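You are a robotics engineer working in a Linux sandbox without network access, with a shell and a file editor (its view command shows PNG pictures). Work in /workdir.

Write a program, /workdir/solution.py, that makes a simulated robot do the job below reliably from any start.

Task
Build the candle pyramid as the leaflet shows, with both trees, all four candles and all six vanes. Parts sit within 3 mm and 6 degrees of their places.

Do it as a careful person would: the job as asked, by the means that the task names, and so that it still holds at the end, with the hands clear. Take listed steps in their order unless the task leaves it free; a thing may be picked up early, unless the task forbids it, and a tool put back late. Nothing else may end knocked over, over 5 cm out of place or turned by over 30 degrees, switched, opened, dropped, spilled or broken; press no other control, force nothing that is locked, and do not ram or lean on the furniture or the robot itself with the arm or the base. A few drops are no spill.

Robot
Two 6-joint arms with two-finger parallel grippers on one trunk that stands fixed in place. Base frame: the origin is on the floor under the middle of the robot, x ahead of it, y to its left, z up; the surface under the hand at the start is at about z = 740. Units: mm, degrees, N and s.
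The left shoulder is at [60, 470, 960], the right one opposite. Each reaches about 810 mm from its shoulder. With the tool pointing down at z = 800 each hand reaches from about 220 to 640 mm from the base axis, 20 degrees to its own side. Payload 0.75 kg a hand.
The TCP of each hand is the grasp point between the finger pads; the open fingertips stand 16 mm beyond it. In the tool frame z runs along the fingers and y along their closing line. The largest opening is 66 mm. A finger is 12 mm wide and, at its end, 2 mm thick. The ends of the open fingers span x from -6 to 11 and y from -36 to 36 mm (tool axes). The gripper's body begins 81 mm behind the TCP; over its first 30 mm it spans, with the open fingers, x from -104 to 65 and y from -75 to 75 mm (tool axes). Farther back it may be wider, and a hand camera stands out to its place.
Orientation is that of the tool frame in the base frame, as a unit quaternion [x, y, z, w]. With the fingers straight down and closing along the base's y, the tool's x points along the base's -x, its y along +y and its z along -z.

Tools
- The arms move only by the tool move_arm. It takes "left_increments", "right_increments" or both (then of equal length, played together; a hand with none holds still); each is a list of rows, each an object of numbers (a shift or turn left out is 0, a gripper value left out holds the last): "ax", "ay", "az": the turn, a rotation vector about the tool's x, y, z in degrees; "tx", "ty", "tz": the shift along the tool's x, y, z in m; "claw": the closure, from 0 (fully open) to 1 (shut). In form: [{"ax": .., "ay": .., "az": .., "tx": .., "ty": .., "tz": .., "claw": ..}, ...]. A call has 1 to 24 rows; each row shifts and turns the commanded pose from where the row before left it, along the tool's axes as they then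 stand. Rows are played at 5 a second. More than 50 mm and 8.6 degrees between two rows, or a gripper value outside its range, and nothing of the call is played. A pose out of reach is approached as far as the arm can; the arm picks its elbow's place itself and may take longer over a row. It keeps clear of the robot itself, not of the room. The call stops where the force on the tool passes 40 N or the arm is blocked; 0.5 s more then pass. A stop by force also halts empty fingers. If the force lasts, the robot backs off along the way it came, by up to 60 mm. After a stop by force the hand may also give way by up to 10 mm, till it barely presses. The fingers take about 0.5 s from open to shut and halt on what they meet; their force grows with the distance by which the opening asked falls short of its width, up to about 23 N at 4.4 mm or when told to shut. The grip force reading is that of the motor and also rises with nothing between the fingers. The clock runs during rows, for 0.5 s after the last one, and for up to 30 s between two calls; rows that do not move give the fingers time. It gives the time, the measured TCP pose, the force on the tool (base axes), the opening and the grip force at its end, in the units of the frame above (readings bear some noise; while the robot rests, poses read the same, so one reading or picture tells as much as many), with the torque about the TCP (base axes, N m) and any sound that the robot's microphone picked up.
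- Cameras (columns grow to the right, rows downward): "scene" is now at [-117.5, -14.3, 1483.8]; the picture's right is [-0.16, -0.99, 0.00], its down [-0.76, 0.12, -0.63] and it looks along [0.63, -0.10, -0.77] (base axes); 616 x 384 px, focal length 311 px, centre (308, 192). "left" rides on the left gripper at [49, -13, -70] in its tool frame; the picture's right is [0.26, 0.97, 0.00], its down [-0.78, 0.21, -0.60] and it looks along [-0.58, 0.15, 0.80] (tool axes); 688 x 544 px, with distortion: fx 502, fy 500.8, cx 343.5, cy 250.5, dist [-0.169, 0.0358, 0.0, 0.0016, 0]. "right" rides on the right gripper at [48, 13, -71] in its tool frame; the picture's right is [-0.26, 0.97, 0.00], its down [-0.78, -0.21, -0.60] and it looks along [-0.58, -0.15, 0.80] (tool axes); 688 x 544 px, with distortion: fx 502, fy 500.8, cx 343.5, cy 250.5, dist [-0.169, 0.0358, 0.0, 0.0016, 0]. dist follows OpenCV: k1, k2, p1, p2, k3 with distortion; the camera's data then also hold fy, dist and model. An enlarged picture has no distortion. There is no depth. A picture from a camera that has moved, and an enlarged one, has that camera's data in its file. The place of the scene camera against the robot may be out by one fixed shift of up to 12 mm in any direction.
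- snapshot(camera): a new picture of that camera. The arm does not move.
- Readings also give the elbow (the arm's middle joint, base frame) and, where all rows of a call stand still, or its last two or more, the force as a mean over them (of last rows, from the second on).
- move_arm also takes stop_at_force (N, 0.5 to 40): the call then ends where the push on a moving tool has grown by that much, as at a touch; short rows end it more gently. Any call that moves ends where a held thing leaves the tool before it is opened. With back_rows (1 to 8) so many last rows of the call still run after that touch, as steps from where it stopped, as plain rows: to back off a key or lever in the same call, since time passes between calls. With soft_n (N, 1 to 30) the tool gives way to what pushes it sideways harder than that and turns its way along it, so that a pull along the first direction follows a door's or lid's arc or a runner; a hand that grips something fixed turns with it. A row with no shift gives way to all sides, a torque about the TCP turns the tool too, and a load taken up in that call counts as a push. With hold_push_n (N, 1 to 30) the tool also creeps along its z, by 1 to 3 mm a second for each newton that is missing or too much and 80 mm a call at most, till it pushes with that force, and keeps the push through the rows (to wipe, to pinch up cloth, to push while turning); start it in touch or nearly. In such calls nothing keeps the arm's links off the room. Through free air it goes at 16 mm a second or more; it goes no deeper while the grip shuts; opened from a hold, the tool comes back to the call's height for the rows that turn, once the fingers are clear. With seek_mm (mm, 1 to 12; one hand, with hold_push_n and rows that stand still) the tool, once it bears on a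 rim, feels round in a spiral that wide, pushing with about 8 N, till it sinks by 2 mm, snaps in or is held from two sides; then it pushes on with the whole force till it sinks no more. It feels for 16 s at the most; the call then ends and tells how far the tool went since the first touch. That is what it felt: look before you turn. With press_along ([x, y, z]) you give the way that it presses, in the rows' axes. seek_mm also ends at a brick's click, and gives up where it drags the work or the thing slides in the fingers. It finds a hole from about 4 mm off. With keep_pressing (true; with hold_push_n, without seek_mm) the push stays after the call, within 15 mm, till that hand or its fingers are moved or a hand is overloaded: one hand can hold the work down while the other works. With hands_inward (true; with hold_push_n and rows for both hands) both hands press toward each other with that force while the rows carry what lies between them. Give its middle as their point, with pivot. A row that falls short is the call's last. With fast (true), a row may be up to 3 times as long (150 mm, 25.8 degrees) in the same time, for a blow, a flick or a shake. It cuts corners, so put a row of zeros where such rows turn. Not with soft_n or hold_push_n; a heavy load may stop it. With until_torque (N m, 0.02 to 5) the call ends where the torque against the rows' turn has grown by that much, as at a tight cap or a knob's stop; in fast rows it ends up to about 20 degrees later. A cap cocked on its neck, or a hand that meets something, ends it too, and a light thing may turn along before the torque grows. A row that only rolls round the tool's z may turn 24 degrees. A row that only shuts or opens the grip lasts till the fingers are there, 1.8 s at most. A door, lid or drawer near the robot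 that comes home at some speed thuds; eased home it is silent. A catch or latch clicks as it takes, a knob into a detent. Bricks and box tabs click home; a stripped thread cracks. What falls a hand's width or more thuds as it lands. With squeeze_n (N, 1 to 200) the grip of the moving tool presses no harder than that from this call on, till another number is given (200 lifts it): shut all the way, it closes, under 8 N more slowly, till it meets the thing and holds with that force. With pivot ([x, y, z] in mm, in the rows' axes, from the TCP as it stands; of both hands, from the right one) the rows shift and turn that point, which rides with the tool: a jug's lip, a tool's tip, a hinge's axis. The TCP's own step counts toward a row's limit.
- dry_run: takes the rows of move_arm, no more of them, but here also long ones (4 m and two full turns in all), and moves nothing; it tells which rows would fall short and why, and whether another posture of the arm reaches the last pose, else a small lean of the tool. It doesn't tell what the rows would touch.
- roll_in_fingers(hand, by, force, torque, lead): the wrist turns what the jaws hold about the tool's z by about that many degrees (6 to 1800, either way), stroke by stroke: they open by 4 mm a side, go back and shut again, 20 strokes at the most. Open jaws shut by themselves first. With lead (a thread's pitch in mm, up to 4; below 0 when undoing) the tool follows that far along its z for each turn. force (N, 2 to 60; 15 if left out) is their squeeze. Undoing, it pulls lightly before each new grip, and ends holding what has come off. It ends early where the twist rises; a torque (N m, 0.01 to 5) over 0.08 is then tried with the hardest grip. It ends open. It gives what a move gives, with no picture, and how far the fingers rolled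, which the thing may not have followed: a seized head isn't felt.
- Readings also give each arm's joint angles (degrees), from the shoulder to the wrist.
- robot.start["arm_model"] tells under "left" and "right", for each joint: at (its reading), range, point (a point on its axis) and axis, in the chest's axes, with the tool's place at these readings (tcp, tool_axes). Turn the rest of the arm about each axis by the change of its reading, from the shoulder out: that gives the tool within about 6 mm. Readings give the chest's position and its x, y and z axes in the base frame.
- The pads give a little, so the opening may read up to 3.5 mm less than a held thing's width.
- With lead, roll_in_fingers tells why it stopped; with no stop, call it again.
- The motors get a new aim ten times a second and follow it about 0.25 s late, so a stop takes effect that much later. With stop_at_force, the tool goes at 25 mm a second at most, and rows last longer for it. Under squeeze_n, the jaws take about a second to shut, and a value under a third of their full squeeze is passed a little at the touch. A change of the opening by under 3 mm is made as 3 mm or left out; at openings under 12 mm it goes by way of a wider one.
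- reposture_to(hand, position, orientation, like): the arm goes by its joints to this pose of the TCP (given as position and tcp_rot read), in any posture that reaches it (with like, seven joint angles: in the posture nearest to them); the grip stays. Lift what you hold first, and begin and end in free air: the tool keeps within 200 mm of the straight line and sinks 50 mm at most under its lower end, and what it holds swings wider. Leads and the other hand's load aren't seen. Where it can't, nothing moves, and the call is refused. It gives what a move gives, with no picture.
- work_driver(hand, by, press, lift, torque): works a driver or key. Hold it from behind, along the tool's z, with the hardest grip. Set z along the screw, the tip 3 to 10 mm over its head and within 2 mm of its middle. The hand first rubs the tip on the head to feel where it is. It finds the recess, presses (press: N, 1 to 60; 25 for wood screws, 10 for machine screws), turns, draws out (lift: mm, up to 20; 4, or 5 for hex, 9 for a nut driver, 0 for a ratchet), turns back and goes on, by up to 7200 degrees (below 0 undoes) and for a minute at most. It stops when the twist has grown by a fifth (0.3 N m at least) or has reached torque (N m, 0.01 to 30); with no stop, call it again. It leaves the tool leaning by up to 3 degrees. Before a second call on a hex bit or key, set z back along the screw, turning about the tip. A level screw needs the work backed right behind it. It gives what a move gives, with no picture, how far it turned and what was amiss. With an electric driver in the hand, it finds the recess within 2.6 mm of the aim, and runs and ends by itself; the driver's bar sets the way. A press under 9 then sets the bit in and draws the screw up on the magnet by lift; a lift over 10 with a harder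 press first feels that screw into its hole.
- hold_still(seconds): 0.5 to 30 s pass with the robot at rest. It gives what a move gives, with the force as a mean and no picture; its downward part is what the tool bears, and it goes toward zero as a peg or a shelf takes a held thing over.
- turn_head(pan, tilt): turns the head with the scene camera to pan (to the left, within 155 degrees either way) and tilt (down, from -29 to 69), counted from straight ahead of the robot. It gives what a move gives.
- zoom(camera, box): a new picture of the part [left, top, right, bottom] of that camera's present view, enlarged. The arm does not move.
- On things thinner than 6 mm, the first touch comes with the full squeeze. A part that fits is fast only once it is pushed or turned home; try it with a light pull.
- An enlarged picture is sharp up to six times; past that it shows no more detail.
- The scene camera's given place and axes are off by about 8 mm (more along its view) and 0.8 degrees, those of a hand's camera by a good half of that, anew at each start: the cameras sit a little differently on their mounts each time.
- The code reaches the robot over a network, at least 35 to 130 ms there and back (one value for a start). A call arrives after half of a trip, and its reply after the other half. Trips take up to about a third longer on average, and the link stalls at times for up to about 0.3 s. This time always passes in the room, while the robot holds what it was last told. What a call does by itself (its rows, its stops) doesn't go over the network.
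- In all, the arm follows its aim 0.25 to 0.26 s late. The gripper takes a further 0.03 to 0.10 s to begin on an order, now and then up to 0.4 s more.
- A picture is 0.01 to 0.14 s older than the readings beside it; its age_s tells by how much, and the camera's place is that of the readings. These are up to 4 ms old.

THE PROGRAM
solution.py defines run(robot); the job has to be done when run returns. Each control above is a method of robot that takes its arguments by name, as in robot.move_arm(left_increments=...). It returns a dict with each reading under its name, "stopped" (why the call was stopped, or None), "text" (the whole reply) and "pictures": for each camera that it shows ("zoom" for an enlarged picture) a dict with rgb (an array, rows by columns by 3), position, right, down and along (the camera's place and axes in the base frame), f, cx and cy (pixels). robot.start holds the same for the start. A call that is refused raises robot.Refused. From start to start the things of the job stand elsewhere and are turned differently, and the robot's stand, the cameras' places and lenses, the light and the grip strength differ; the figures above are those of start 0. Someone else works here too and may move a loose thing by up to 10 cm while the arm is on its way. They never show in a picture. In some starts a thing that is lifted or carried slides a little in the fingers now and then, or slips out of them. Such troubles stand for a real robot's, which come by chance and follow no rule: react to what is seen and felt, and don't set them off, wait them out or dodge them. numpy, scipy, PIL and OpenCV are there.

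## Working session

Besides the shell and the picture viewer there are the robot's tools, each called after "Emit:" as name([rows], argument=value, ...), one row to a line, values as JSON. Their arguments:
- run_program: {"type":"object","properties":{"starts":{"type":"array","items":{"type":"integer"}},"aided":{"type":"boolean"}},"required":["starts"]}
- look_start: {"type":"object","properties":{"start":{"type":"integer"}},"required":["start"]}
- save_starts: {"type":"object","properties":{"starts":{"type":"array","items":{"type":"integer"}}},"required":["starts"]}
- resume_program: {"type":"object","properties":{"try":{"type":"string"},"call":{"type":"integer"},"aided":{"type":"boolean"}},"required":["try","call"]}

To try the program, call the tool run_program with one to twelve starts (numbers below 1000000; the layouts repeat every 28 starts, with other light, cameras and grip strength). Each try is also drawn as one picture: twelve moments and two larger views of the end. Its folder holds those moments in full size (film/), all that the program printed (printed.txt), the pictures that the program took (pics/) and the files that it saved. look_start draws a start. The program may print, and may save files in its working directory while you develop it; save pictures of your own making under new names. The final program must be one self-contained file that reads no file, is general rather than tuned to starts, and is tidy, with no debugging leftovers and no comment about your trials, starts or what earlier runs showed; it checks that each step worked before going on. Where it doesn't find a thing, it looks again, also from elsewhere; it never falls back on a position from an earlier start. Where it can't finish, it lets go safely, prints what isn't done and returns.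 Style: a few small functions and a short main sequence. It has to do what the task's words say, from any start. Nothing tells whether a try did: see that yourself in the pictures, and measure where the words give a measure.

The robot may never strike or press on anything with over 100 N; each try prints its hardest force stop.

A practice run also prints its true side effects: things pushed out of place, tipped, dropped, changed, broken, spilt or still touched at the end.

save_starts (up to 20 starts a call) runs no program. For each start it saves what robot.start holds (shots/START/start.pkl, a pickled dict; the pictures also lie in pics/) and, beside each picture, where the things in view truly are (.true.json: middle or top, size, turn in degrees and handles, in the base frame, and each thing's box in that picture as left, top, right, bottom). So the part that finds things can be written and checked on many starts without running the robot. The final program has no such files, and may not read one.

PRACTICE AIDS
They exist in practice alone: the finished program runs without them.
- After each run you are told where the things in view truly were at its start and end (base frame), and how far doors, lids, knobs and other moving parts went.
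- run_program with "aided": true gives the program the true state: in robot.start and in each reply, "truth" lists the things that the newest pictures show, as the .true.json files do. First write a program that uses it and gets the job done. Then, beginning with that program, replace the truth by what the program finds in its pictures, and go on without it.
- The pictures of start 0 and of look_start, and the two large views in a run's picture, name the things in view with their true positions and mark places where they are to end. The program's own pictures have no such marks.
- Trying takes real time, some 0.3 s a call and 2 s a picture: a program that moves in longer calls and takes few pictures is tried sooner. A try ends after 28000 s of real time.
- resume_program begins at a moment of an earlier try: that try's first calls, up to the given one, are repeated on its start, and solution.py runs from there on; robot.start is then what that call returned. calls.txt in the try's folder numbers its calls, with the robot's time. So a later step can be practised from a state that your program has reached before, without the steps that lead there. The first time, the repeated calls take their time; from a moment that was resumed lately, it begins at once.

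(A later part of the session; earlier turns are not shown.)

```bash
cd /workdir && wc -l src/* && cat build.sh && cat src/a_base.py src/b_shape.py src/c_parts.py
```

```text
   101 src/a_base.py
   216 src/b_shape.py
    99 src/c_parts.py
   365 src/d_vision.py
    54 src/e_kin.py
   239 src/f_arm.py
    86 src/g_route.py
   198 src/h_world.py
    98 src/i_find.py
   190 src/j_plan.py
   154 src/k_look.py
   102 src/l_hands.py
    54 src/m_main.py
  1956 total
#!/bin/bash
# build.sh MODS [tail.py] : dev build; "build.sh final" : the deliverable
cd /workdir
if [ "$1" = final ]; then cat src/*.py | grep -v "#D$" > solution.py; else cat src/[$1]_*.py dev/rec.py $2 > solution.py; echo "run=recorded(run)" >> solution.py; fi
python -c "import ast;ast.parse(open('solution.py').read())" && wc -l solution.py
"""Builds the candle pyramid with two arms, guided by fitting models of the parts to camera pictures.

Lengths are in mm and angles in degrees. A pose is a 4 x 4 matrix in the robot's base frame.
"""
import functools
import itertools

import cv2
import numpy as np
from scipy.linalg import block_diag
from scipy.spatial import ConvexHull, cKDTree
from scipy.spatial.transform import Rotation

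TABLE = 740.0
UP = np.array([0.0, 0.0, 1.0])


class Trouble(Exception):
    """A step did not go as planned."""


def best(entries):
    return max(entries, key=lambda entry: entry[0])


def cheapest(entries):
    return min(entries, key=lambda entry: entry[0], default=(np.inf,))


# ---------------------------------------------------------------- poses

def unit(v):
    return v / np.maximum(np.linalg.norm(v, axis=-1, keepdims=True), 1e-12)


def shift(x=0.0, y=0.0, z=0.0):
    pose = np.tile(np.eye(4), (*np.broadcast(x, y, z).shape, 1, 1))
    pose[..., 0, 3], pose[..., 1, 3], pose[..., 2, 3] = x, y, z
    return pose


def turn(axis, angle):
    i, j = {"x": (1, 2), "y": (2, 0), "z": (0, 1)}[axis]
    c, s = np.cos(np.radians(angle)), np.sin(np.radians(angle))
    pose = np.tile(np.eye(4), (*np.shape(c), 1, 1))
    pose[..., i, i], pose[..., i, j], pose[..., j, i], pose[..., j, j] = c, -s, s, c
    return pose


def chain(*choices):
    """Every product of one pose out of each choice, as a stack."""
    poses = np.eye(4)[None]
    for choice in choices:
        poses = (poses[:, None] @ np.reshape(choice, (-1, 4, 4))).reshape(-1, 4, 4)
    return poses


def inverse(pose):
    out = pose.copy()
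    out[..., :3, :3] = np.swapaxes(pose[..., :3, :3], -1, -2)
    out[..., :3, 3:] = -out[..., :3, :3] @ pose[..., :3, 3:]
    return out


def carry(pose, points):
    """Points taken along by a pose, or by each of a stack of poses."""
    place = pose[:3, 3] if pose.ndim == 2 else pose[..., None, :3, 3]
    return np.asarray(points, float) @ np.swapaxes(pose[..., :3, :3], -1, -2) + place


def nudged(pose, step):
    """The pose shifted by step[:3] and turned about its own origin by step[3:], both in outer axes."""
    out = pose.copy()
    out[:3, :3] = Rotation.from_rotvec(step[3:], degrees=True).as_matrix() @ pose[:3, :3]
    out[:3, 3] += step[:3]
    return out


def offset(pose, origin):
    """The step that nudges origin into pose."""
    spin = Rotation.from_matrix(pose[:3, :3] @ origin[:3, :3].T).as_rotvec(degrees=True)
    return np.r_[pose[:3, 3] - origin[:3, 3], spin]


def lever(arm):
    """Turns a nudge about one point into the same nudge about a point that lies so far from it."""
    matrix = np.eye(6)
    matrix[:3, 3:] = np.radians(np.cross(np.eye(3), arm)).T
    return matrix


def angle_between(a, b):
    return np.degrees(np.arccos(np.clip(np.sum(unit(a) * unit(b), axis=-1), -1, 1)))


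def heading(v):
    return np.degrees(np.arctan2(v[1], v[0]))


def wrapped(angle, period=360.0):
    return (angle + period / 2) % period - period / 2


# ---------------------------------------------------------------- solids

MATERIALS = "table board base pale wood white red green brass wall robot hole".split()
FLOOR, BOARD, BASE, PALE, WOOD, WHITE, RED, GREEN, BRASS, WALL, ROBOT, HOLE = range(len(MATERIALS))


class Lathe:
    """A solid of revolution; its profile of (radius, height) runs from the foot outward and up."""

    def __init__(self, material, profile, at=(0.0, 0.0)):
        self.material, self.at = material, np.array([*at, 0.0])
        self.profile = np.array(profile, float)
        self.low, self.high = self.profile[:-1], self.profile[1:]
        self.normals = unit(self.high - self.low)[:, ::-1] * [1, -1]
        ring = np.radians(np.arange(0, 360, 15))
        self.corners = np.vstack([self.place(np.tile(p, (len(ring), 1)), ring) for p in self.profile])

    def place(self, profile, angle):
        return np.c_[profile[:, 0] * np.cos(angle), profile[:, 0] * np.sin(angle), profile[:, 1]] + self.at

    def hit(self, eye, rays):
        """How far each ray goes before it meets the solid."""
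        eye = eye - self.at
        (r0, z0), (r1, z1) = self.low.T, self.high.T
        flat = np.abs(z1 - z0) < 1e-6
        slope = (r1 - r0) / np.where(flat, np.inf, z1 - z0)
        dx, dy, dz = rays.T[:, :, None]
        r = r0 + slope * (eye[2] - z0)
        a = dx * dx + dy * dy - (slope * dz) ** 2
        b = dx * eye[0] + dy * eye[1] - r * slope * dz
        with np.errstate(all="ignore"):
            root = np.sqrt(b * b - a * (eye[0] ** 2 + eye[1] ** 2 - r * r))
            side = np.stack([(-b - root) / a, (-b + root) / a])
            on_side = ~flat & ((eye[2] + side * dz - z0) * (eye[2] + side * dz - z1) <= 0) & (side > 0)
            face = (z0 - eye[2]) / dz
            reach = np.hypot(eye[0] + face * dx, eye[1] + face * dy)
            on_face = flat & ((reach - r0) * (reach - r1) <= 0) & (face > 0)
        return np.minimum(np.where(on_side, side, np.inf).min((0, 2)), np.where(on_face, face, np.inf).min(1))

    def distance(self, points):
        """How far points lie outside of the solid; below zero inside."""
        points = points - self.at
        from_low = np.c_[np.hypot(points[:, 0], points[:, 1]), points[:, 2]][:, None] - self.low
        span = self.high - self.low
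        share = np.clip(np.sum(from_low * span, 2) / np.sum(span * span, 1), 0, 1)
        with np.errstate(all="ignore"):
            level = from_low[..., 1] / span[:, 1]
            walls = np.sum((level >= 0) & (level < 1) & (level * span[:, 0] > from_low[..., 0]), 1)
        return np.linalg.norm(from_low - share[..., None] * span, axis=2).min(1) * np.where(walls % 2, -1, 1)

    def edges(self, eye, spacing):
        """Points on the outline seen from eye, with their tangents and outward normals."""
        eye, found = eye - self.at, []
        away, towards = max(np.hypot(*eye[:2]), 1e-6), np.arctan2(eye[1], eye[0])

        def add(profile, angle, along, normal):
            c, s, one = np.cos(angle), np.sin(angle), np.ones(len(angle))
            tangent = np.c_[-s, c, 0 * c] if along is None else np.c_[along[0] * c, along[0] * s, along[1] * one]
            found.append(np.c_[self.place(profile, angle), tangent, normal[0] * c, normal[0] * s, normal[1] * one])

        for low, high, normal in zip(self.low, self.high, self.normals):
            count = int(np.linalg.norm(high - low) / spacing + 0.6)
            grazing = (normal @ low - normal[1] * eye[2]) / (normal[0] * away) if abs(normal[0]) > 1e-6 else 2
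            if count and abs(grazing) < 1:
                line = low + np.outer((np.arange(count) + 0.5) / count, high - low)
                for side in (-1, 1):
                    add(line, np.full(count, towards + side * np.arccos(grazing)), unit(high - low), normal)
        before, after = self.normals[[0, *range(len(self.low))]], self.normals[[*range(len(self.low)), -1]]
        before[0], after[-1] = (0, -1), (0, 1)
        for point, one, two in zip(self.profile, before, after):
            if point[0] > 0.3 and one[0] * two[1] - one[1] * two[0] > 0.05:
                count = max(8, int(2 * np.pi * point[0] / spacing))
                angle = towards + (np.arange(count) + 0.5) * 2 * np.pi / count
                sight = np.c_[away * np.cos(angle - towards) - point[0], np.full(count, eye[2] - point[1])]
                angle = angle[(sight @ one) * (sight @ two) < 0]
                add(np.tile(point, (len(angle), 1)), angle, None, unit(one + two))
        return np.vstack(found) if found else np.zeros((0, 9))


class Block:
    """The convex solid around some points."""

    def __init__(self, material, points):
        hull = ConvexHull(points)
        self.material, self.corners = material, hull.points[hull.vertices]
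        self.planes = np.unique(hull.equations.round(5), axis=0)
        ridges = []
        for i, (corners, others) in enumerate(zip(hull.simplices, hull.neighbors)):
            for k, j in enumerate(others):
                one, two = hull.equations[i, :3], hull.equations[j, :3]
                if i < j and one @ two < 0.9999:
                    ridges.append([*hull.points[np.delete(corners, k)], one, two])
        self.ridges = np.array(ridges)

    def hit(self, eye, rays):
        rate = rays @ self.planes[:, :3].T
        with np.errstate(all="ignore"):
            cross = -(self.planes[:, :3] @ eye + self.planes[:, 3]) / rate
        enter, leave = np.where(rate < 0, cross, -np.inf).max(1), np.where(rate >= 0, cross, np.inf).min(1)
        return np.where((enter < leave) & (enter > 0), enter, np.inf)

    def distance(self, points):
        beyond = np.maximum(self.corners.min(0) - points, points - self.corners.max(0))
        depth = (points @ self.planes[:, :3].T + self.planes[:, 3]).max(1)
        return np.where(depth > 0, np.maximum(depth, np.linalg.norm(np.maximum(beyond, 0), axis=1)), depth)

    def edges(self, eye, spacing):
        start, end, one, two = self.ridges.transpose(1, 0, 2)
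        outline = np.sum(one * (eye - start), 1) * np.sum(two * (eye - start), 1) < 0
        counts = (np.linalg.norm(end - start, axis=1) / spacing + 0.6).astype(int) * outline
        ridge = np.repeat(np.arange(len(counts)), counts)
        share = (np.arange(len(ridge)) - np.repeat(np.cumsum(counts) - counts, counts) + 0.5) / counts[ridge]
        span = (end - start)[ridge]
        return np.c_[start[ridge] + share[:, None] * span, unit(span), unit(one + two)[ridge]]


def box(material, xs, ys, zs, pose=np.eye(4)):
    return Block(material, carry(pose, list(itertools.product(xs, ys, zs))))


class Frame:
    """Something with a pose, which may ride on another frame."""

    def __init__(self, pose, parent=None):
        self.local, self.parent = pose, parent

    @property
    def pose(self):
        return self.local if self.parent is None else self.parent.pose @ self.local

    @pose.setter
    def pose(self, pose):
        self.local = pose if self.parent is None else inverse(self.parent.pose) @ pose

    @property
    def position(self):
        return self.pose[:3, 3]

    def ride_on(self, parent):
        pose, self.parent = self.pose, parent
        self.pose = pose

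    def rides_on(self, frame):
        return frame is self or (self.parent is not None and self.parent.rides_on(frame))


class Body(Frame):
    """A frame with a shape."""

    def __init__(self, name, solids, pose, parent=None):
        super().__init__(pose, parent)
        self.name, self.solids, self.seat, self.sure = name, solids, None, False
        self.corners = np.vstack([solid.corners for solid in solids])
        self.middle = (self.corners.min(0) + self.corners.max(0)) / 2
        self.radius = np.linalg.norm(self.corners - self.middle, axis=1).max() + 1

    @property
    def centre(self):
        return carry(self.pose, self.middle)

    def distance(self, points, limits):
        """How far points lie from the body, where that is under their limits."""
        points, found = carry(inverse(self.pose), points), np.full(len(points), np.inf)
        for solid in (solid for solid in self.solids if solid.material != HOLE):
            close = np.arange(len(points))
            for k in (2, 0, 1):
                a, b = solid.corners[:, k].min(), solid.corners[:, k].max()
                close = close[np.abs(points[close, k] - (a + b) / 2) < (b - a) / 2 + limits[close]]
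            found[close] = np.minimum(found[close], solid.distance(points[close]))
        return found


def gaps(bodies, poses, balls, limit=15.0, floor=TABLE):
    """For balls (x, y, z, radius) at each pose, the room between them and the bodies or the floor, up to the limit."""
    centres = carry(poses, balls[..., :3])
    radii = np.broadcast_to(balls[..., 3], centres.shape[:-1])
    points, reach = np.ascontiguousarray(centres.reshape(-1, 3).T), limit + radii.ravel()
    room, low, high = points[2] - floor, points - reach, points + reach
    least, most = low.min(1, initial=np.inf), high.max(1, initial=-np.inf)
    for body in bodies:
        corners = carry(body.pose, body.corners)
        a, b = corners.min(0), corners.max(0)
        if np.all((least < b) & (most > a)):
            near = np.flatnonzero((low[2] < b[2]) & (low[1] < b[1]) & (high[1] > a[1]) & (low[0] < b[0]) & (high[0] > a[0]))
            room[near] = np.minimum(room[near], body.distance(points[:, near].T, reach[near]))
    return np.minimum((room.reshape(radii.shape) - radii).min(-1), limit)


def screened(bodies, points, eyes):
    """Whether bodies stand in the lines of sight to some points."""
    line = points[..., None, :] + unit(eyes - points)[..., None, :] * np.arange(32, 230, 14)[:, None]
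    return gaps(bodies, np.eye(4), np.insert(line, 3, 8.0, -1), 5, -np.inf) < 0


def inset(region, points):
    """How far points lie inside of a level region, given by the lines round it."""
    return -np.max(points[..., :2] @ region[:, :2].T + region[:, 2], -1)


def cast(bodies, eye, rays):
    """What unit rays meet first: the distance, the material and the solid's number (100 a body)."""
    with np.errstate(all="ignore"):
        depth = np.where(rays[:, 2] < 0, (TABLE - eye[2]) / rays[:, 2], 1e5)
    material, number = np.full(len(rays), FLOOR), np.full(len(rays), -1)
    for i, body in enumerate(bodies):
        back = inverse(body.pose)
        origin, turned = carry(back, eye), rays @ back[:3, :3].T
        towards = body.middle - origin
        near = np.flatnonzero(towards @ towards - np.maximum(turned @ towards, 0) ** 2 < body.radius ** 2)
        for k, solid in enumerate(body.solids if len(near) else ()):
            reach = solid.hit(origin, turned[near])
            first = reach < depth[near]
            depth[near[first]], material[near[first]], number[near[first]] = reach[first], solid.material, 100 * i + k
    return depth, material, number


# ---------------------------------------------------------------- the things of the job

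# For each material: its mean tone, the spread of that, and how its two colour ratios change with brightness.
COLOURS = [
    (FLOOR, (4.35, -0.41, -0.10), (0.38, 0.055, 0.035), (-0.03, 0.0)),
    (BOARD, (4.12, 0.15, -0.345), (0.30, 0.042, 0.035), (0.0, 0.0)),
    (BASE, (4.05, 0.46, -0.54), (0.30, 0.055, 0.05), (0.0, 0.0)),
    (PALE, (4.80, 0.085, -0.41), (0.25, 0.04, 0.038), (-0.08, 0.17)),
    (WOOD, (4.45, 0.23, -0.58), (0.32, 0.045, 0.042), (-0.05, 0.12)),
    (WHITE, (5.0, -0.03, -0.14), (0.28, 0.035, 0.04), (0.0, 0.05)),
    (RED, (3.8, 1.33, -0.24), (0.36, 0.24, 0.07), (-0.2, 0.0)),
    (GREEN, (3.62, -0.71, -0.69), (0.30, 0.08, 0.08), (-0.1, -0.05)),
    (GREEN, (3.1, -0.37, -0.45), (0.5, 0.08, 0.07), (0.0, 0.0)),
    (BRASS, (3.7, 0.45, -1.3), (0.42, 0.17, 0.2), (-0.15, 0.1)),
    (WALL, (5.0, -0.03, -0.03), (0.3, 0.04, 0.04), (0.0, 0.0)),
    (ROBOT, (3.1, -0.04, -0.04), (0.42, 0.09, 0.08), (0.0, 0.0)),
]

CUPS = [(70.75 * a, 70.75 * b) for a in (1, -1) for b in (1, -1)]
DOWELS = [(75.0, 0.0), (-75.0, 0.0)]
PEGS = [(34.0, 0.0), (-34.0, 0.0)]
SLOTS = turn("z", np.arange(0, 360, 60)) @ shift(18.7, 0, 25)
CANDLE_HOLDERS = [(x, 0.0) for x in (-99, -33, 33, 99)]
POST_HOLDERS = [(26.0, 170.0), (74.0, 170.0)]
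SHAFT_HOLDER = (122.0, 170.0)
VANE_STANDS = [(x, y) for x in (-85, 0, 85) for y in (0, 162)]

# Sections through a finger: the tool's z, the span along x, and the span outward from the grip.
FINGER = np.array([(-73, -20, 20, 6, 30), (-50, -27, 27, 6, 27), (-24, -16.5, 17, 3, 21), (15.5, 1, 6, 0, 2)])


def rod(material, radius, low, high, at=(0.0, 0.0)):
    return Lathe(material, [(0, low), (radius, low), (radius, high), (0, high)], at)


def finger(side):
    return [Block(ROBOT, [(x, side * y, z) for z, *spans in FINGER for x in spans[:2] for y in spans[2:]])]


def vane():
    """The origin lies under the shank, in the middle of the tenon."""
    bend = [(93.1 + 12 * np.cos(a), 10.5 + 12 * np.sin(a)) for a in np.radians(np.linspace(100.5, 0, 6))]
    blade = [(x, side * y, z) for x, y in [(30.4, 11), *bend] for side in (1, -1) for z in (1.35, -1.35)]
    tenon = [(side * x, y, z) for x, z in ((7, 0), (7, -18), (5, -20)) for side in (1, -1) for y in (2, -2)]
    return [box(PALE, (-5.5, 32), (-5.9, 5.9), (0, 13.2)), Block(PALE, tenon),
            Block(PALE, carry(shift(z=6.6) @ turn("x", 28), blade))]


SHAPES = {
    "base": [Lathe(BASE, [(0, 0), (124.7, 0), (124.7, 11.6), (122.9, 15), (121, 18), (0, 18)]), rod(BRASS, 11.8, 18, 21),
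             Lathe(WALL, [(0, 18), (3, 18), (3, 38.5), (2.2, 39.3), (0, 39.3)]),
             *(Lathe(PALE, [(0, 18), (4, 18), (4, 34.6), (3, 35.6), (0, 35.6)], at) for at in DOWELS),
             *(Lathe(BRASS, [(0, 18), (16.8, 18), (16.8, 21), (10.5, 21), (10.5, 35.6), (9, 35.6), (7.5, 34), (7.5, 21),
                             (0, 21)], at) for at in CUPS)],
    "rack": [box(BOARD, (-133.9, 145.8), (-29.7, 292.8), (0, 8)), rod(BOARD, 9.5, 8, 28, SHAFT_HOLDER),
             *(rod(BOARD, 10.5, 8, 22, at) for at in CANDLE_HOLDERS),
             *(rod(PALE, 2.5, 8, 18, (x, 68)) for x in (-99, -33)),
             *(box(BOARD, (x - 5, x + 5), (238, 288), (8, 20)) for x in (-38, 52))],
    "tray": [box(BOARD, (-128.4, 128.4), (-29.7, 292.8), (0, 8)),
             *(box(BOARD, (-8, 8), (-13, 13), (8, 30), shift(*at)) for at in VANE_STANDS)],
    "leaflet": [Block(WHITE, [(x, y, z) for x in (-212, 212) for y, z in ((0, 0), (150, 262), (300, 0))])],
    "turntable": [rod(WHITE, 52, 0, 6), rod(PALE, 11, 6, 46), *(rod(PALE, 3, 6, 18, at) for at in PEGS)],
    "tree": [rod(WOOD, 10, 0, 14),
             Lathe(GREEN, [(0, 14), (14, 14), (14, 22), (10.5, 28), (12, 28), (12, 36), (8, 42), (9, 42), (9, 51),
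                           (0.8, 64), (0, 64)])],
    "post": [Lathe(WOOD, [(0, 0), (9.7, 0), (9.7, 21), (7.2, 25.7), (9.3, 30.3), (7.2, 35.6), (9.1, 52.6), (7.1, 69.4),
                          (9.7, 75.6), (9.7, 100), (4, 100), (4, 114.8), (2.8, 116), (0, 116)])],
    "candle": [Lathe(RED, [(0, 0), (6.9, 0), (6.9, 62), (2.2, 69), (0, 70)])],
    "beam": [box(RED, (-90, 90), (-12.8, 12.8), (0, 12)),
             *(rod(HOLE, r, z - 0.03, z + 0.03, (x, 0)) for x, r in ((-75, 4.2), (0, 6.2), (75, 4.2)) for z in (0, 12))],
    "shaft": [Lathe(PALE, [(0, 0), (4, 0), (4, 18), (6, 18), (6, 103.5), (4, 103.5), (4, 122), (3, 123), (0, 123)])],
    "hub": [Lathe(WOOD, [(0, 0), (29, 0), (29, 24), (28, 25), (0, 25)]),
            Lathe(RED, [(0, 25), (8.9, 25), (8.9, 43.7), (6.2, 48.3), (0, 51)]),
            *(box(HOLE, (-7.6, 7.6), (-3.3, 3.3), (-0.03, 0.03), slot) for slot in SLOTS)],
    "vane": vane(),
    "palm": [box(ROBOT, (-20, 20), (-75, 75), (-99, -73)), box(ROBOT, (-40, 24), (-28, 28), (-200, -86)),
             Block(ROBOT, [(x, y, z) for x, z in ((-40, -115), (-40, -133), (-75, -136), (-115, -116), (-104, -95))
                           for y in (-25, 25)])],
    "trunk": [box(ROBOT, (-200, 180), (-600, 600), (TABLE, 835)),
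              *(rod(ROBOT, 95, 835, 1000, (60, y)) for y in (470, -470))],
    "upper arm": [box(ROBOT, (-30, 80), (-40, 40), (0, 330))],
    "forearm": [box(ROBOT, (-30, 30), (-36, 36), (-20, 320))],
    "left finger": finger(1),
    "right finger": finger(-1),
}

# The leaflet's steps: the part, what carries it, its seats on that, and how deep it sinks into them.
STEPS = {
    "turntable": ("base", [shift(z=21) @ turn("z", 90)], 18.3),
    "tree": ("turntable", [shift(*at, 6) for at in PEGS], 12),
    "post": ("base", [shift(*at, 18) for at in DOWELS], 17.6),
    "candle": ("base", [shift(*at, 21) for at in CUPS], 14.6),
    "beam": ("base", [shift(z=118)], 16),
    "shaft": ("turntable", [shift(z=28)], 81),
    "hub": ("shaft", [shift(z=103.5)], 19.5),
    "vane": ("hub", SLOTS, 20),
}
```

```bash
cd /workdir && cat src/e_kin.py src/f_arm.py src/g_route.py
```

```text
# ---------------------------------------------------------------- arm geometry

SIDES = {"left": -1, "right": 1}
UPPER_ARM, CRANK, FOREARM, HAND = np.hypot(60, 300), np.degrees(np.arctan2(60, 300)), 300.0, 200.0
LOWEST_JOINTS = np.array([-170.0, -100, 17, -170, 9, -170])
HIGHEST_JOINTS = np.array([170.0, 67, 165, 170, 122, 170])


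class Linkage:
    """The links and joints of an arm, from its shoulder out."""

    def __init__(self, side):
        self.side, self.shoulder = side, shift(60, -470 * SIDES[side], 960)

    def links(self, q):
        """The pose after each joint, and last that of the tool."""
        s, q = SIDES[self.side], np.moveaxis(q, -1, 0)
        steps = [self.shoulder @ turn("z", s * q[0]), turn("y", q[1]), shift(60, 0, 300) @ turn("y", q[2]),
                 shift(z=FOREARM) @ turn("z", s * q[3]), turn("y", q[4]), turn("z", s * q[5]), shift(z=HAND)]
        return list(itertools.accumulate(steps, np.matmul))

    def tool(self, q):
        return self.links(q)[-1]

    def jacobian(self, q, point):
        """The nudge of a frame at a point of the hand for one degree of each joint."""
        poses = self.links(q)[:6]
        axes = np.array([p[:3, 1] if k in (1, 2, 4) else SIDES[self.side] * p[:3, 2] for k, p in enumerate(poses)])
        return np.c_[np.radians(np.cross(axes, [point - p[:3, 3] for p in poses])), axes].T

    def joints_for(self, poses):
        """Joint angles for tool poses, with the elbow up and the wrist bent forward; not a number if too far."""
        s, poses = SIDES[self.side], inverse(self.shoulder) @ poses
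        x, y, z = np.moveaxis(poses[..., :3, 3] - HAND * poses[..., :3, 2], -1, 0)
        waist, out = np.arctan2(y, x), np.hypot(x, y)
        with np.errstate(invalid="ignore"):
            elbow = np.arccos((out ** 2 + z ** 2 - UPPER_ARM ** 2 - FOREARM ** 2) / (2 * UPPER_ARM * FOREARM))
        lean = np.arctan2(out, z) - np.arctan2(FOREARM * np.sin(elbow), UPPER_ARM + FOREARM * np.cos(elbow))
        cw, sw, cf, sf = np.cos(waist), np.sin(waist), np.cos(lean + elbow), np.sin(lean + elbow)
        forearm = np.array([[cw * cf, sw * cf, -sf], [-sw, cw, 0 * cw], [cw * sf, sw * sf, cf]])
        wrist = np.moveaxis(forearm, (0, 1), (-2, -1)) @ poses[..., :3, :3]
        q = [s * waist, lean, elbow, s * np.arctan2(wrist[..., 1, 2], wrist[..., 0, 2]),
             np.arccos(np.clip(wrist[..., 2, 2], -1, 1)), s * np.arctan2(wrist[..., 2, 1], -wrist[..., 2, 0])]
        return np.degrees(np.stack(q, -1)) + [0, -CRANK, CRANK, 0, 0, 0]

    def read(self, reply):
        """The joint angles of a reply, refined by the tool's pose, which is read more finely."""
        q, pose = np.delete(reply[self.side + "_joint angles"], 2), shift(*reply[self.side + "_position"])
        pose[:3, :3] = Rotation.from_quat(reply[self.side + "_tcp_rot"]).as_matrix()
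        trust = np.array([0.3, 0.3, 0.3, 0.8, 0.8, 0.8])
        slopes = np.vstack([trust[:, None] * self.jacobian(q, pose[:3, 3]), np.eye(6)])
        return q + np.linalg.lstsq(slopes, np.r_[trust * offset(pose, self.tool(q)), np.zeros(6)], rcond=None)[0]


# ---------------------------------------------------------------- arms

WIDEST, GIVE = 66.0, 4.5


def gripper_bodies(opening, parent=None):
    return [Body("palm", SHAPES["palm"], np.eye(4), parent),
            Body("finger", SHAPES["left finger"], shift(y=opening / 2), parent),
            Body("finger", SHAPES["right finger"], shift(y=-opening / 2), parent)]


class Stance(Frame):
    """A hand as it stood at one reading, with its camera and its gripper."""

    def __init__(self, arm, joints, opening):
        super().__init__(np.eye(4))
        self.arm, self.joints, self.drift = arm, joints, arm.stance.drift if arm.stance else np.zeros(6)
        self.camera = Frame(arm.mount, self)
        self.gripper = gripper_bodies(opening, self)
        poses = arm.true.links(joints + arm.errors)
        self.bodies = self.gripper + [Body("link", SHAPES["upper arm"], poses[1]), Body("link", SHAPES["forearm"], poses[2])]
        self.update()

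    def update(self):
        self.local = nudged(self.arm.true.tool(self.joints + self.arm.errors), self.drift)
        self.camera.local = self.arm.mount


class Friction:
    """Learns how far each joint trails its command.

    The lag is a sum of an unknown offset of the commanded pose, a sag under the arm's weight, half of
    the friction's band against the way that the joint moves, and a rest that changes with the posture.
    """
    NOISE = np.array([0.06, 0.09, 0.16, 0.17, 0.15, 0.18])

    def __init__(self, linkage, joints):
        self.linkage, self.anchor = linkage, linkage.tool(joints)[:3, 3]
        self.state = np.r_[np.zeros(6), np.ones(7), np.zeros(6)]
        self.doubt = np.diag(np.r_[3, 3, 10, 1, 1, 0.4, 0.1, np.full(6, 0.15), self.NOISE / 2] ** 2)

    def terms(self, q, ways):
        poses = self.linkage.links(q)
        masses = [poses[2][:3, 3], poses[3][:3, 3], carry(poses[6], [-15, 0, -110]), poses[6][:3, 3]]
        elbow, wrist, hand, tool = (self.linkage.jacobian(q, point) for point in masses)
        weight = elbow[2] * [0, 0.033, 0, 0, 0, 0] + wrist[2] * [0, 0.116, 0.116, 0, 0, 0] + 0.163 * hand[2]
        band = np.abs(weight) * [0, 0.3, 0.15, 0, 0, 0] + [0.14, 0.05, 0.18, 0.16, 0.2, 0.15]
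        return np.c_[np.linalg.solve(tool, lever(masses[3] - self.anchor)), weight * [0, 0.48, 0.26, 1.74, 1.14, 0],
                     np.diag(ways * band), np.eye(6)]

    def lag(self, q, ways):
        return self.terms(q, ways) @ self.state

    def learn(self, q, ways, lag, travel):
        fading = np.exp(-0.03 - travel / 20)
        self.state[-6:] *= fading
        self.doubt[-6:] *= fading
        self.doubt[:, -6:] *= fading
        self.doubt[-6:, -6:] += np.diag((1 - fading ** 2) * (0.7 * self.NOISE) ** 2)
        for terms, seen, noise, way in zip(self.terms(q, ways), lag, self.NOISE, ways):
            surprise, variance = seen - terms @ self.state, terms @ self.doubt @ terms + noise ** 2
            gain = abs(way) * self.doubt @ terms / max(variance, surprise ** 2 / 4)
            self.state += gain * surprise
            self.doubt -= np.outer(gain, terms @ self.doubt)


class Arm:
    """Knows where its hand truly is, and leads it there against the friction in the joints."""

    def __init__(self, robot, side, reply, shot):
        self.robot, self.side = robot, side
        self.load = self.stance = self.other = None
        self.nominal, self.true, self.errors = Linkage(side), Linkage(side), np.zeros(6)
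        self.mount = inverse(self.nominal.tool(self.nominal.read(reply))) @ camera_pose(shot)
        self.rest = self.nominal.joints_for(shift(280, -540 * SIDES[side], 1100) @ turn("y", 180))
        self.note(reply)
        self.start_afresh()

    def start_afresh(self):
        """Takes the present pose for the commanded one, which the robot does not tell."""
        self.command, self.friction = self.stance.joints, Friction(self.nominal, self.stance.joints)

    @property
    def pose(self):
        return self.stance.pose

    @property
    def joints(self):
        return self.stance.joints + self.errors

    def note(self, reply):
        self.opening, self.force = reply[self.side + "_opening"], np.array(reply[self.side + "_contact_force"])
        self.stance = Stance(self, self.nominal.read(reply), self.opening)
        if self.load is not None:
            self.load.parent = self.stance

    def joints_at(self, poses):
        """The true joint angles that put the hand at poses near its present one."""
        spin = Rotation.from_rotvec(-self.stance.drift[3:], degrees=True).as_matrix()
        poses = np.array(poses)
        poses[..., :3, :3], poses[..., :3, 3] = spin @ poses[..., :3, :3], poses[..., :3, 3] - self.stance.drift[:3]
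        return self.true.joints_for(poses)

    def rows_to(self, command, stride, ease=False):
        way = np.linspace(self.command, command, 7)
        poses = self.nominal.tool(way)
        steps = np.array([offset(b, a) for a, b in zip(poses, poses[1:])])
        count = int(6 * max(np.linalg.norm(steps[:, :3], axis=1).max() / stride,
                            np.linalg.norm(steps[:, 3:], axis=1).max() / 7.5, np.abs(way[1] - way[0]).max() / 11)) + 1
        shares = np.r_[np.arange(count), [count - 0.45, count - 0.15] if ease and count > 1 else [], count] / count
        poses, self.command = self.nominal.tool(way[0] + shares[:, None] * (command - way[0])), command
        steps = [offset(inverse(a) @ b, np.eye(4)) / [1000, 1000, 1000, 1, 1, 1] for a, b in zip(poses, poses[1:])]
        return [dict(zip(("tx", "ty", "tz", "ax", "ay", "az"), step.tolist())) for step in steps]

    def play(self, rows):
        for first in range(0, len(rows), 24):
            reply = self.robot.move_arm(**{self.side + "_increments": rows[first:first + 24]})
            self.note(reply)
            self.other.note(reply)
            if reply["stopped"]:
                self.start_afresh()
                raise Trouble(f"the {self.side} arm was stopped: {reply['stopped']}")

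    def follow(self, path, free=True, stride=42.0):
        """Goes through joint angles. In free air it learns how the joints trail."""
        if not np.isfinite(path).all():
            raise Trouble(f"the {self.side} arm cannot reach there")
        rows, start = [], self.stance.joints
        last, path = start, np.array(path) - self.errors
        for k, joints in enumerate(path):
            ways = np.sign(joints - last) * (np.abs(joints - last) > (0.025, 0.025, 0.04, 0.1, 0.1, 0.1))
            rows += self.rows_to(joints + self.friction.lag(joints, ways), stride, k == len(path) - 1)
            last = np.where(ways, joints, last)
        self.play(rows + [{}, {}])
        if free:
            now = self.stance.joints
            self.friction.learn(now, ways, self.command - now, np.abs(now - start).max())

    def line(self, goal, stride=8.0, free=True):
        """Goes straight to a pose near by."""
        step = offset(goal, self.pose)
        count = int(max(np.linalg.norm(step[:3]) / stride, np.linalg.norm(step[3:]) / 4)) + 1
        self.follow(self.joints_at([nudged(self.pose, step * (k + 1) / count) for k in range(count)]), free)

    def miss(self, goal, point=(0, 0, 0)):
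        """The nudge about a point of the hand that is still wanting."""
        return offset(goal @ shift(*point), self.pose @ shift(*point))

    def settle(self, goal, point=(0, 0, 0), slack=(1.0, 1.0, 1.2), free=True):
        """Goes to a pose near by, and again if a point of the hand misses its place by more than the slack."""
        for _ in range(4):
            self.line(goal, free=free)
            if np.linalg.norm(self.miss(goal, point)[:3] / slack) < 1:
                break

    def feed(self, goal, way, point=(0, 0, 0), beyond=0.0):
        """Steps along a way to a goal, or presses a little beyond it; gives how far short of the goal it stays.

        Where the hand or its load is held up, it keeps pressing lightly and works back toward the line.
        """
        aim = short = self.miss(goal, point)[:3] @ way
        aside, stalls = np.zeros(3), 0
        for step in (3, 2.5, 2.5, *[4] * 40):
            aim, before = max(aim - step, short - GIVE, -beyond), short
            self.line(shift(*aside - way * aim) @ goal, free=False)
            miss = self.miss(goal, point)[:3]
            short = miss @ way
            print(f"      feed aim {aim:.1f} miss {self.miss(goal, point).round(1)} F {self.force}")  #D
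            stalls = stalls + 1 if before - short < 0.7 and short - aim > 1.5 else 0
            aside = aside + 0.8 * (miss - way * short) if short - aim > 1.8 else aside / 2
            if stalls > 3 or (aim == -beyond and short < 1.4):
                break
        return short

    def open_to(self, opening):
        self.play([{"claw": float(np.clip(1 - opening / WIDEST, 0, 1))}])


class Calibration:
    """The errors of an arm's joint readings, its camera's mount and its shoulder, as the unknown of a fit."""
    covariance = block_diag(2.5 ** 2 * np.eye(6), spread(3.5, 0.5), spread(3.5, [0.3, 0.3, 0.01]))

    def __init__(self, arm):
        self.arm, self.home, self.stances = arm, arm.mount, {}

    def add(self, stance, camera, doubt):
        """Takes in where the camera was found to be at one more stance."""
        self.stances[stance] = camera, np.diag(doubt ** -2.0)
        for _ in range(3):
            normal = np.linalg.inv(self.covariance)
            push = -normal @ self.strain()
            for each, (seen, weight) in self.stances.items():
                each.update()
                slopes = self.effect(each)
                normal += slopes.T @ weight @ slopes
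                push += slopes.T @ weight @ offset(seen, each.camera.pose)
            self.move(np.linalg.solve(normal, push))

    def effect(self, stance):
        """The nudge of the camera at a stance for a unit of each error."""
        eye, axes, linkage = stance.camera.position, stance.pose[:3, :3], self.arm.true
        return np.c_[linkage.jacobian(stance.joints + self.arm.errors, eye), block_diag(axes, axes),
                     lever(eye - linkage.shoulder[:3, 3])]

    def strain(self):
        arm = self.arm
        return np.r_[arm.errors, offset(arm.mount, self.home), offset(arm.true.shoulder, arm.nominal.shoulder)]

    def slopes(self, outline):
        stance = outline.picture.camera.parent
        if stance not in self.stances:
            return np.zeros((len(outline.points), len(self.covariance)))
        return outline.gradient(stance.camera) @ self.effect(stance)

    def move(self, step):
        arm = self.arm
        arm.errors, arm.mount = arm.errors + step[:6], nudged(arm.mount, step[6:12])
        arm.true.shoulder = nudged(arm.true.shoulder, step[12:])
        for stance in {*self.stances, arm.stance}:
            stance.update()


class Drift:
    """What is left of the error of one stance, as the unknown of a fit."""

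    def __init__(self, stance, covariance):
        self.stance, self.covariance = stance, covariance

    def strain(self):
        return self.stance.drift

    def slopes(self, outline):
        return outline.gradient(self.stance)

    def move(self, step):
        self.stance.drift = self.stance.drift + step
        self.stance.update()


# ---------------------------------------------------------------- moving without touching

def finger_balls():
    """Balls (x, y, z, radius) that fill a finger."""
    balls, z = [], 14.5
    while z > -70:
        left, right, inner, outer = (np.interp(z, FINGER[:, 0], column) for column in FINGER[:, 1:].T)
        radius = (outer - inner) / 2
        count = int((right - left - 2 * radius) / max(1.4 * radius, 3)) + 2
        balls += [(x, inner + radius, z, radius) for x in np.linspace(left + radius, right - radius, count)]
        z -= max(1.1 * radius, 3)
    return np.array(balls)


FINGER_BALLS = finger_balls()
PALM_BALLS = np.array([*((x, y, -86, 18) for x in (-8, 8) for y in np.linspace(-63, 63, 7)),
                       *((x, y, -83, 15) for x in (32, 52) for y in (-13, 13)),
                       (-12, 0, -110, 36), (0, 0, -150, 39), (0, 0, -195, 40), (-60, 0, -120, 31), (-90, 0, -114, 31)])
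HAND_BALLS = np.vstack([FINGER_BALLS, FINGER_BALLS * [1, -1, 1, 1], PALM_BALLS])
SPREADING = np.outer(np.repeat([0.5, -0.5, 0], [len(FINGER_BALLS), len(FINGER_BALLS), len(PALM_BALLS)]), [0, 1, 0, 0])
FOREARM_BALLS = np.array([(0, 0, z, 44) for z in range(60, 281, 44)])


def hand_balls(opening):
    return HAND_BALLS + np.multiply.outer(opening, SPREADING)


def body_balls(body, pose):
    """Small balls that cover a body at a pose."""
    axes = [np.linspace(a, b, int((b - a) / 7) + 2) for a, b in zip(body.corners.min(0) + 2, body.corners.max(0) - 2)]
    points = np.stack(np.meshgrid(*axes), -1).reshape(-1, 3)
    points = points[np.min([solid.distance(points) for solid in body.solids], 0) < 2]
    return np.c_[carry(pose, points), np.full(len(points), 2.5)]


def room_at(arm, joints, balls, obstacles, limit=15.0):
    """The free room round the balls of a hand and its forearm, for each set of joint angles."""
    poses = arm.true.links(joints)
    return np.minimum(gaps(obstacles, poses[-1], balls, limit), gaps(obstacles, poses[2], FOREARM_BALLS, limit))


def awkwardness(joints):
    """Grows from zero as joints come near the ends of their ranges; endless beyond them."""
    spare = np.minimum(joints - LOWEST_JOINTS, HIGHEST_JOINTS - joints)
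    cost = np.sum(np.maximum(1 - spare / [20, 8, 22, 70, 22, 50], 0) ** 2, -1)
    return np.where(np.all(spare > 0, -1), cost, np.inf)


def ways_round(start, goal):
    """Paths in joint angles: the straight one, then ever higher and more crooked ones."""
    yield [goal]
    rise, chance = np.array([0, -1.0, 0, 0, 0, 0]), np.random.default_rng(0)
    for lift in (5, 10, 17, 25, 35):
        yield [(start + goal) / 2 + lift * rise, goal]
        yield [start + lift * rise, goal]
        yield [goal + lift * rise, goal]
        yield [start + lift * rise, goal + lift * rise, goal]
    for wide in np.linspace(5, 30, 60):
        yield [*(q + 20 * rise + wide * chance.normal(size=6) * [0.5, 0.5, 0.7, 1, 1, 1] for q in (start, goal)), goal]


def route(arm, start, goal, balls, obstacles, margin):
    """A path that keeps the margin from all obstacles, except as far as its ends are nearer to them."""
    ends = room_at(arm, np.array([start, goal]), balls, obstacles, margin)
    for path in ways_round(start, goal):
        if len(path) > 1 and not np.isfinite(awkwardness(np.array(path[:-1]))).all():
            continue
        steps = np.vstack([np.linspace(a, b, int(np.abs(b - a) @ [10, 10, 8, 4, 4, 2] / 14) + 2)
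                           for a, b in zip([start, *path], path)])
        tips = arm.true.tool(steps)[:, :3, 3]
        needed = np.minimum(*(end - 2 + 0.3 * np.linalg.norm(tips - tip, axis=1) for end, tip in zip(ends, tips[[0, -1]])))
        needed = np.minimum(needed, margin - 0.1)
        if all(np.all(room_at(arm, steps[k::4], balls, obstacles, margin) >= needed[k::4]) for k in range(min(4, len(steps)))):
            return path
    raise Trouble(f"there is no free way for the {arm.side} arm")


def viewpoints(arm, point, distance, obstacles, margin):
    """Joint angles with free room round them from which the hand's camera looks at a point."""
    cameras = chain(shift(*point), turn("z", np.arange(0, 360, 24)), turn("y", 180 - np.array([8, 22, 36, 50, 64])),
                    turn("z", np.arange(0, 360, 30)), turn("x", 4) @ shift(z=-distance))
    joints = arm.true.joints_for(cameras @ inverse(arm.mount))
    joints = joints[awkwardness(joints) < 0.25]
    return joints[room_at(arm, joints, hand_balls(WIDEST), obstacles, margin) >= margin] if len(joints) else joints
```

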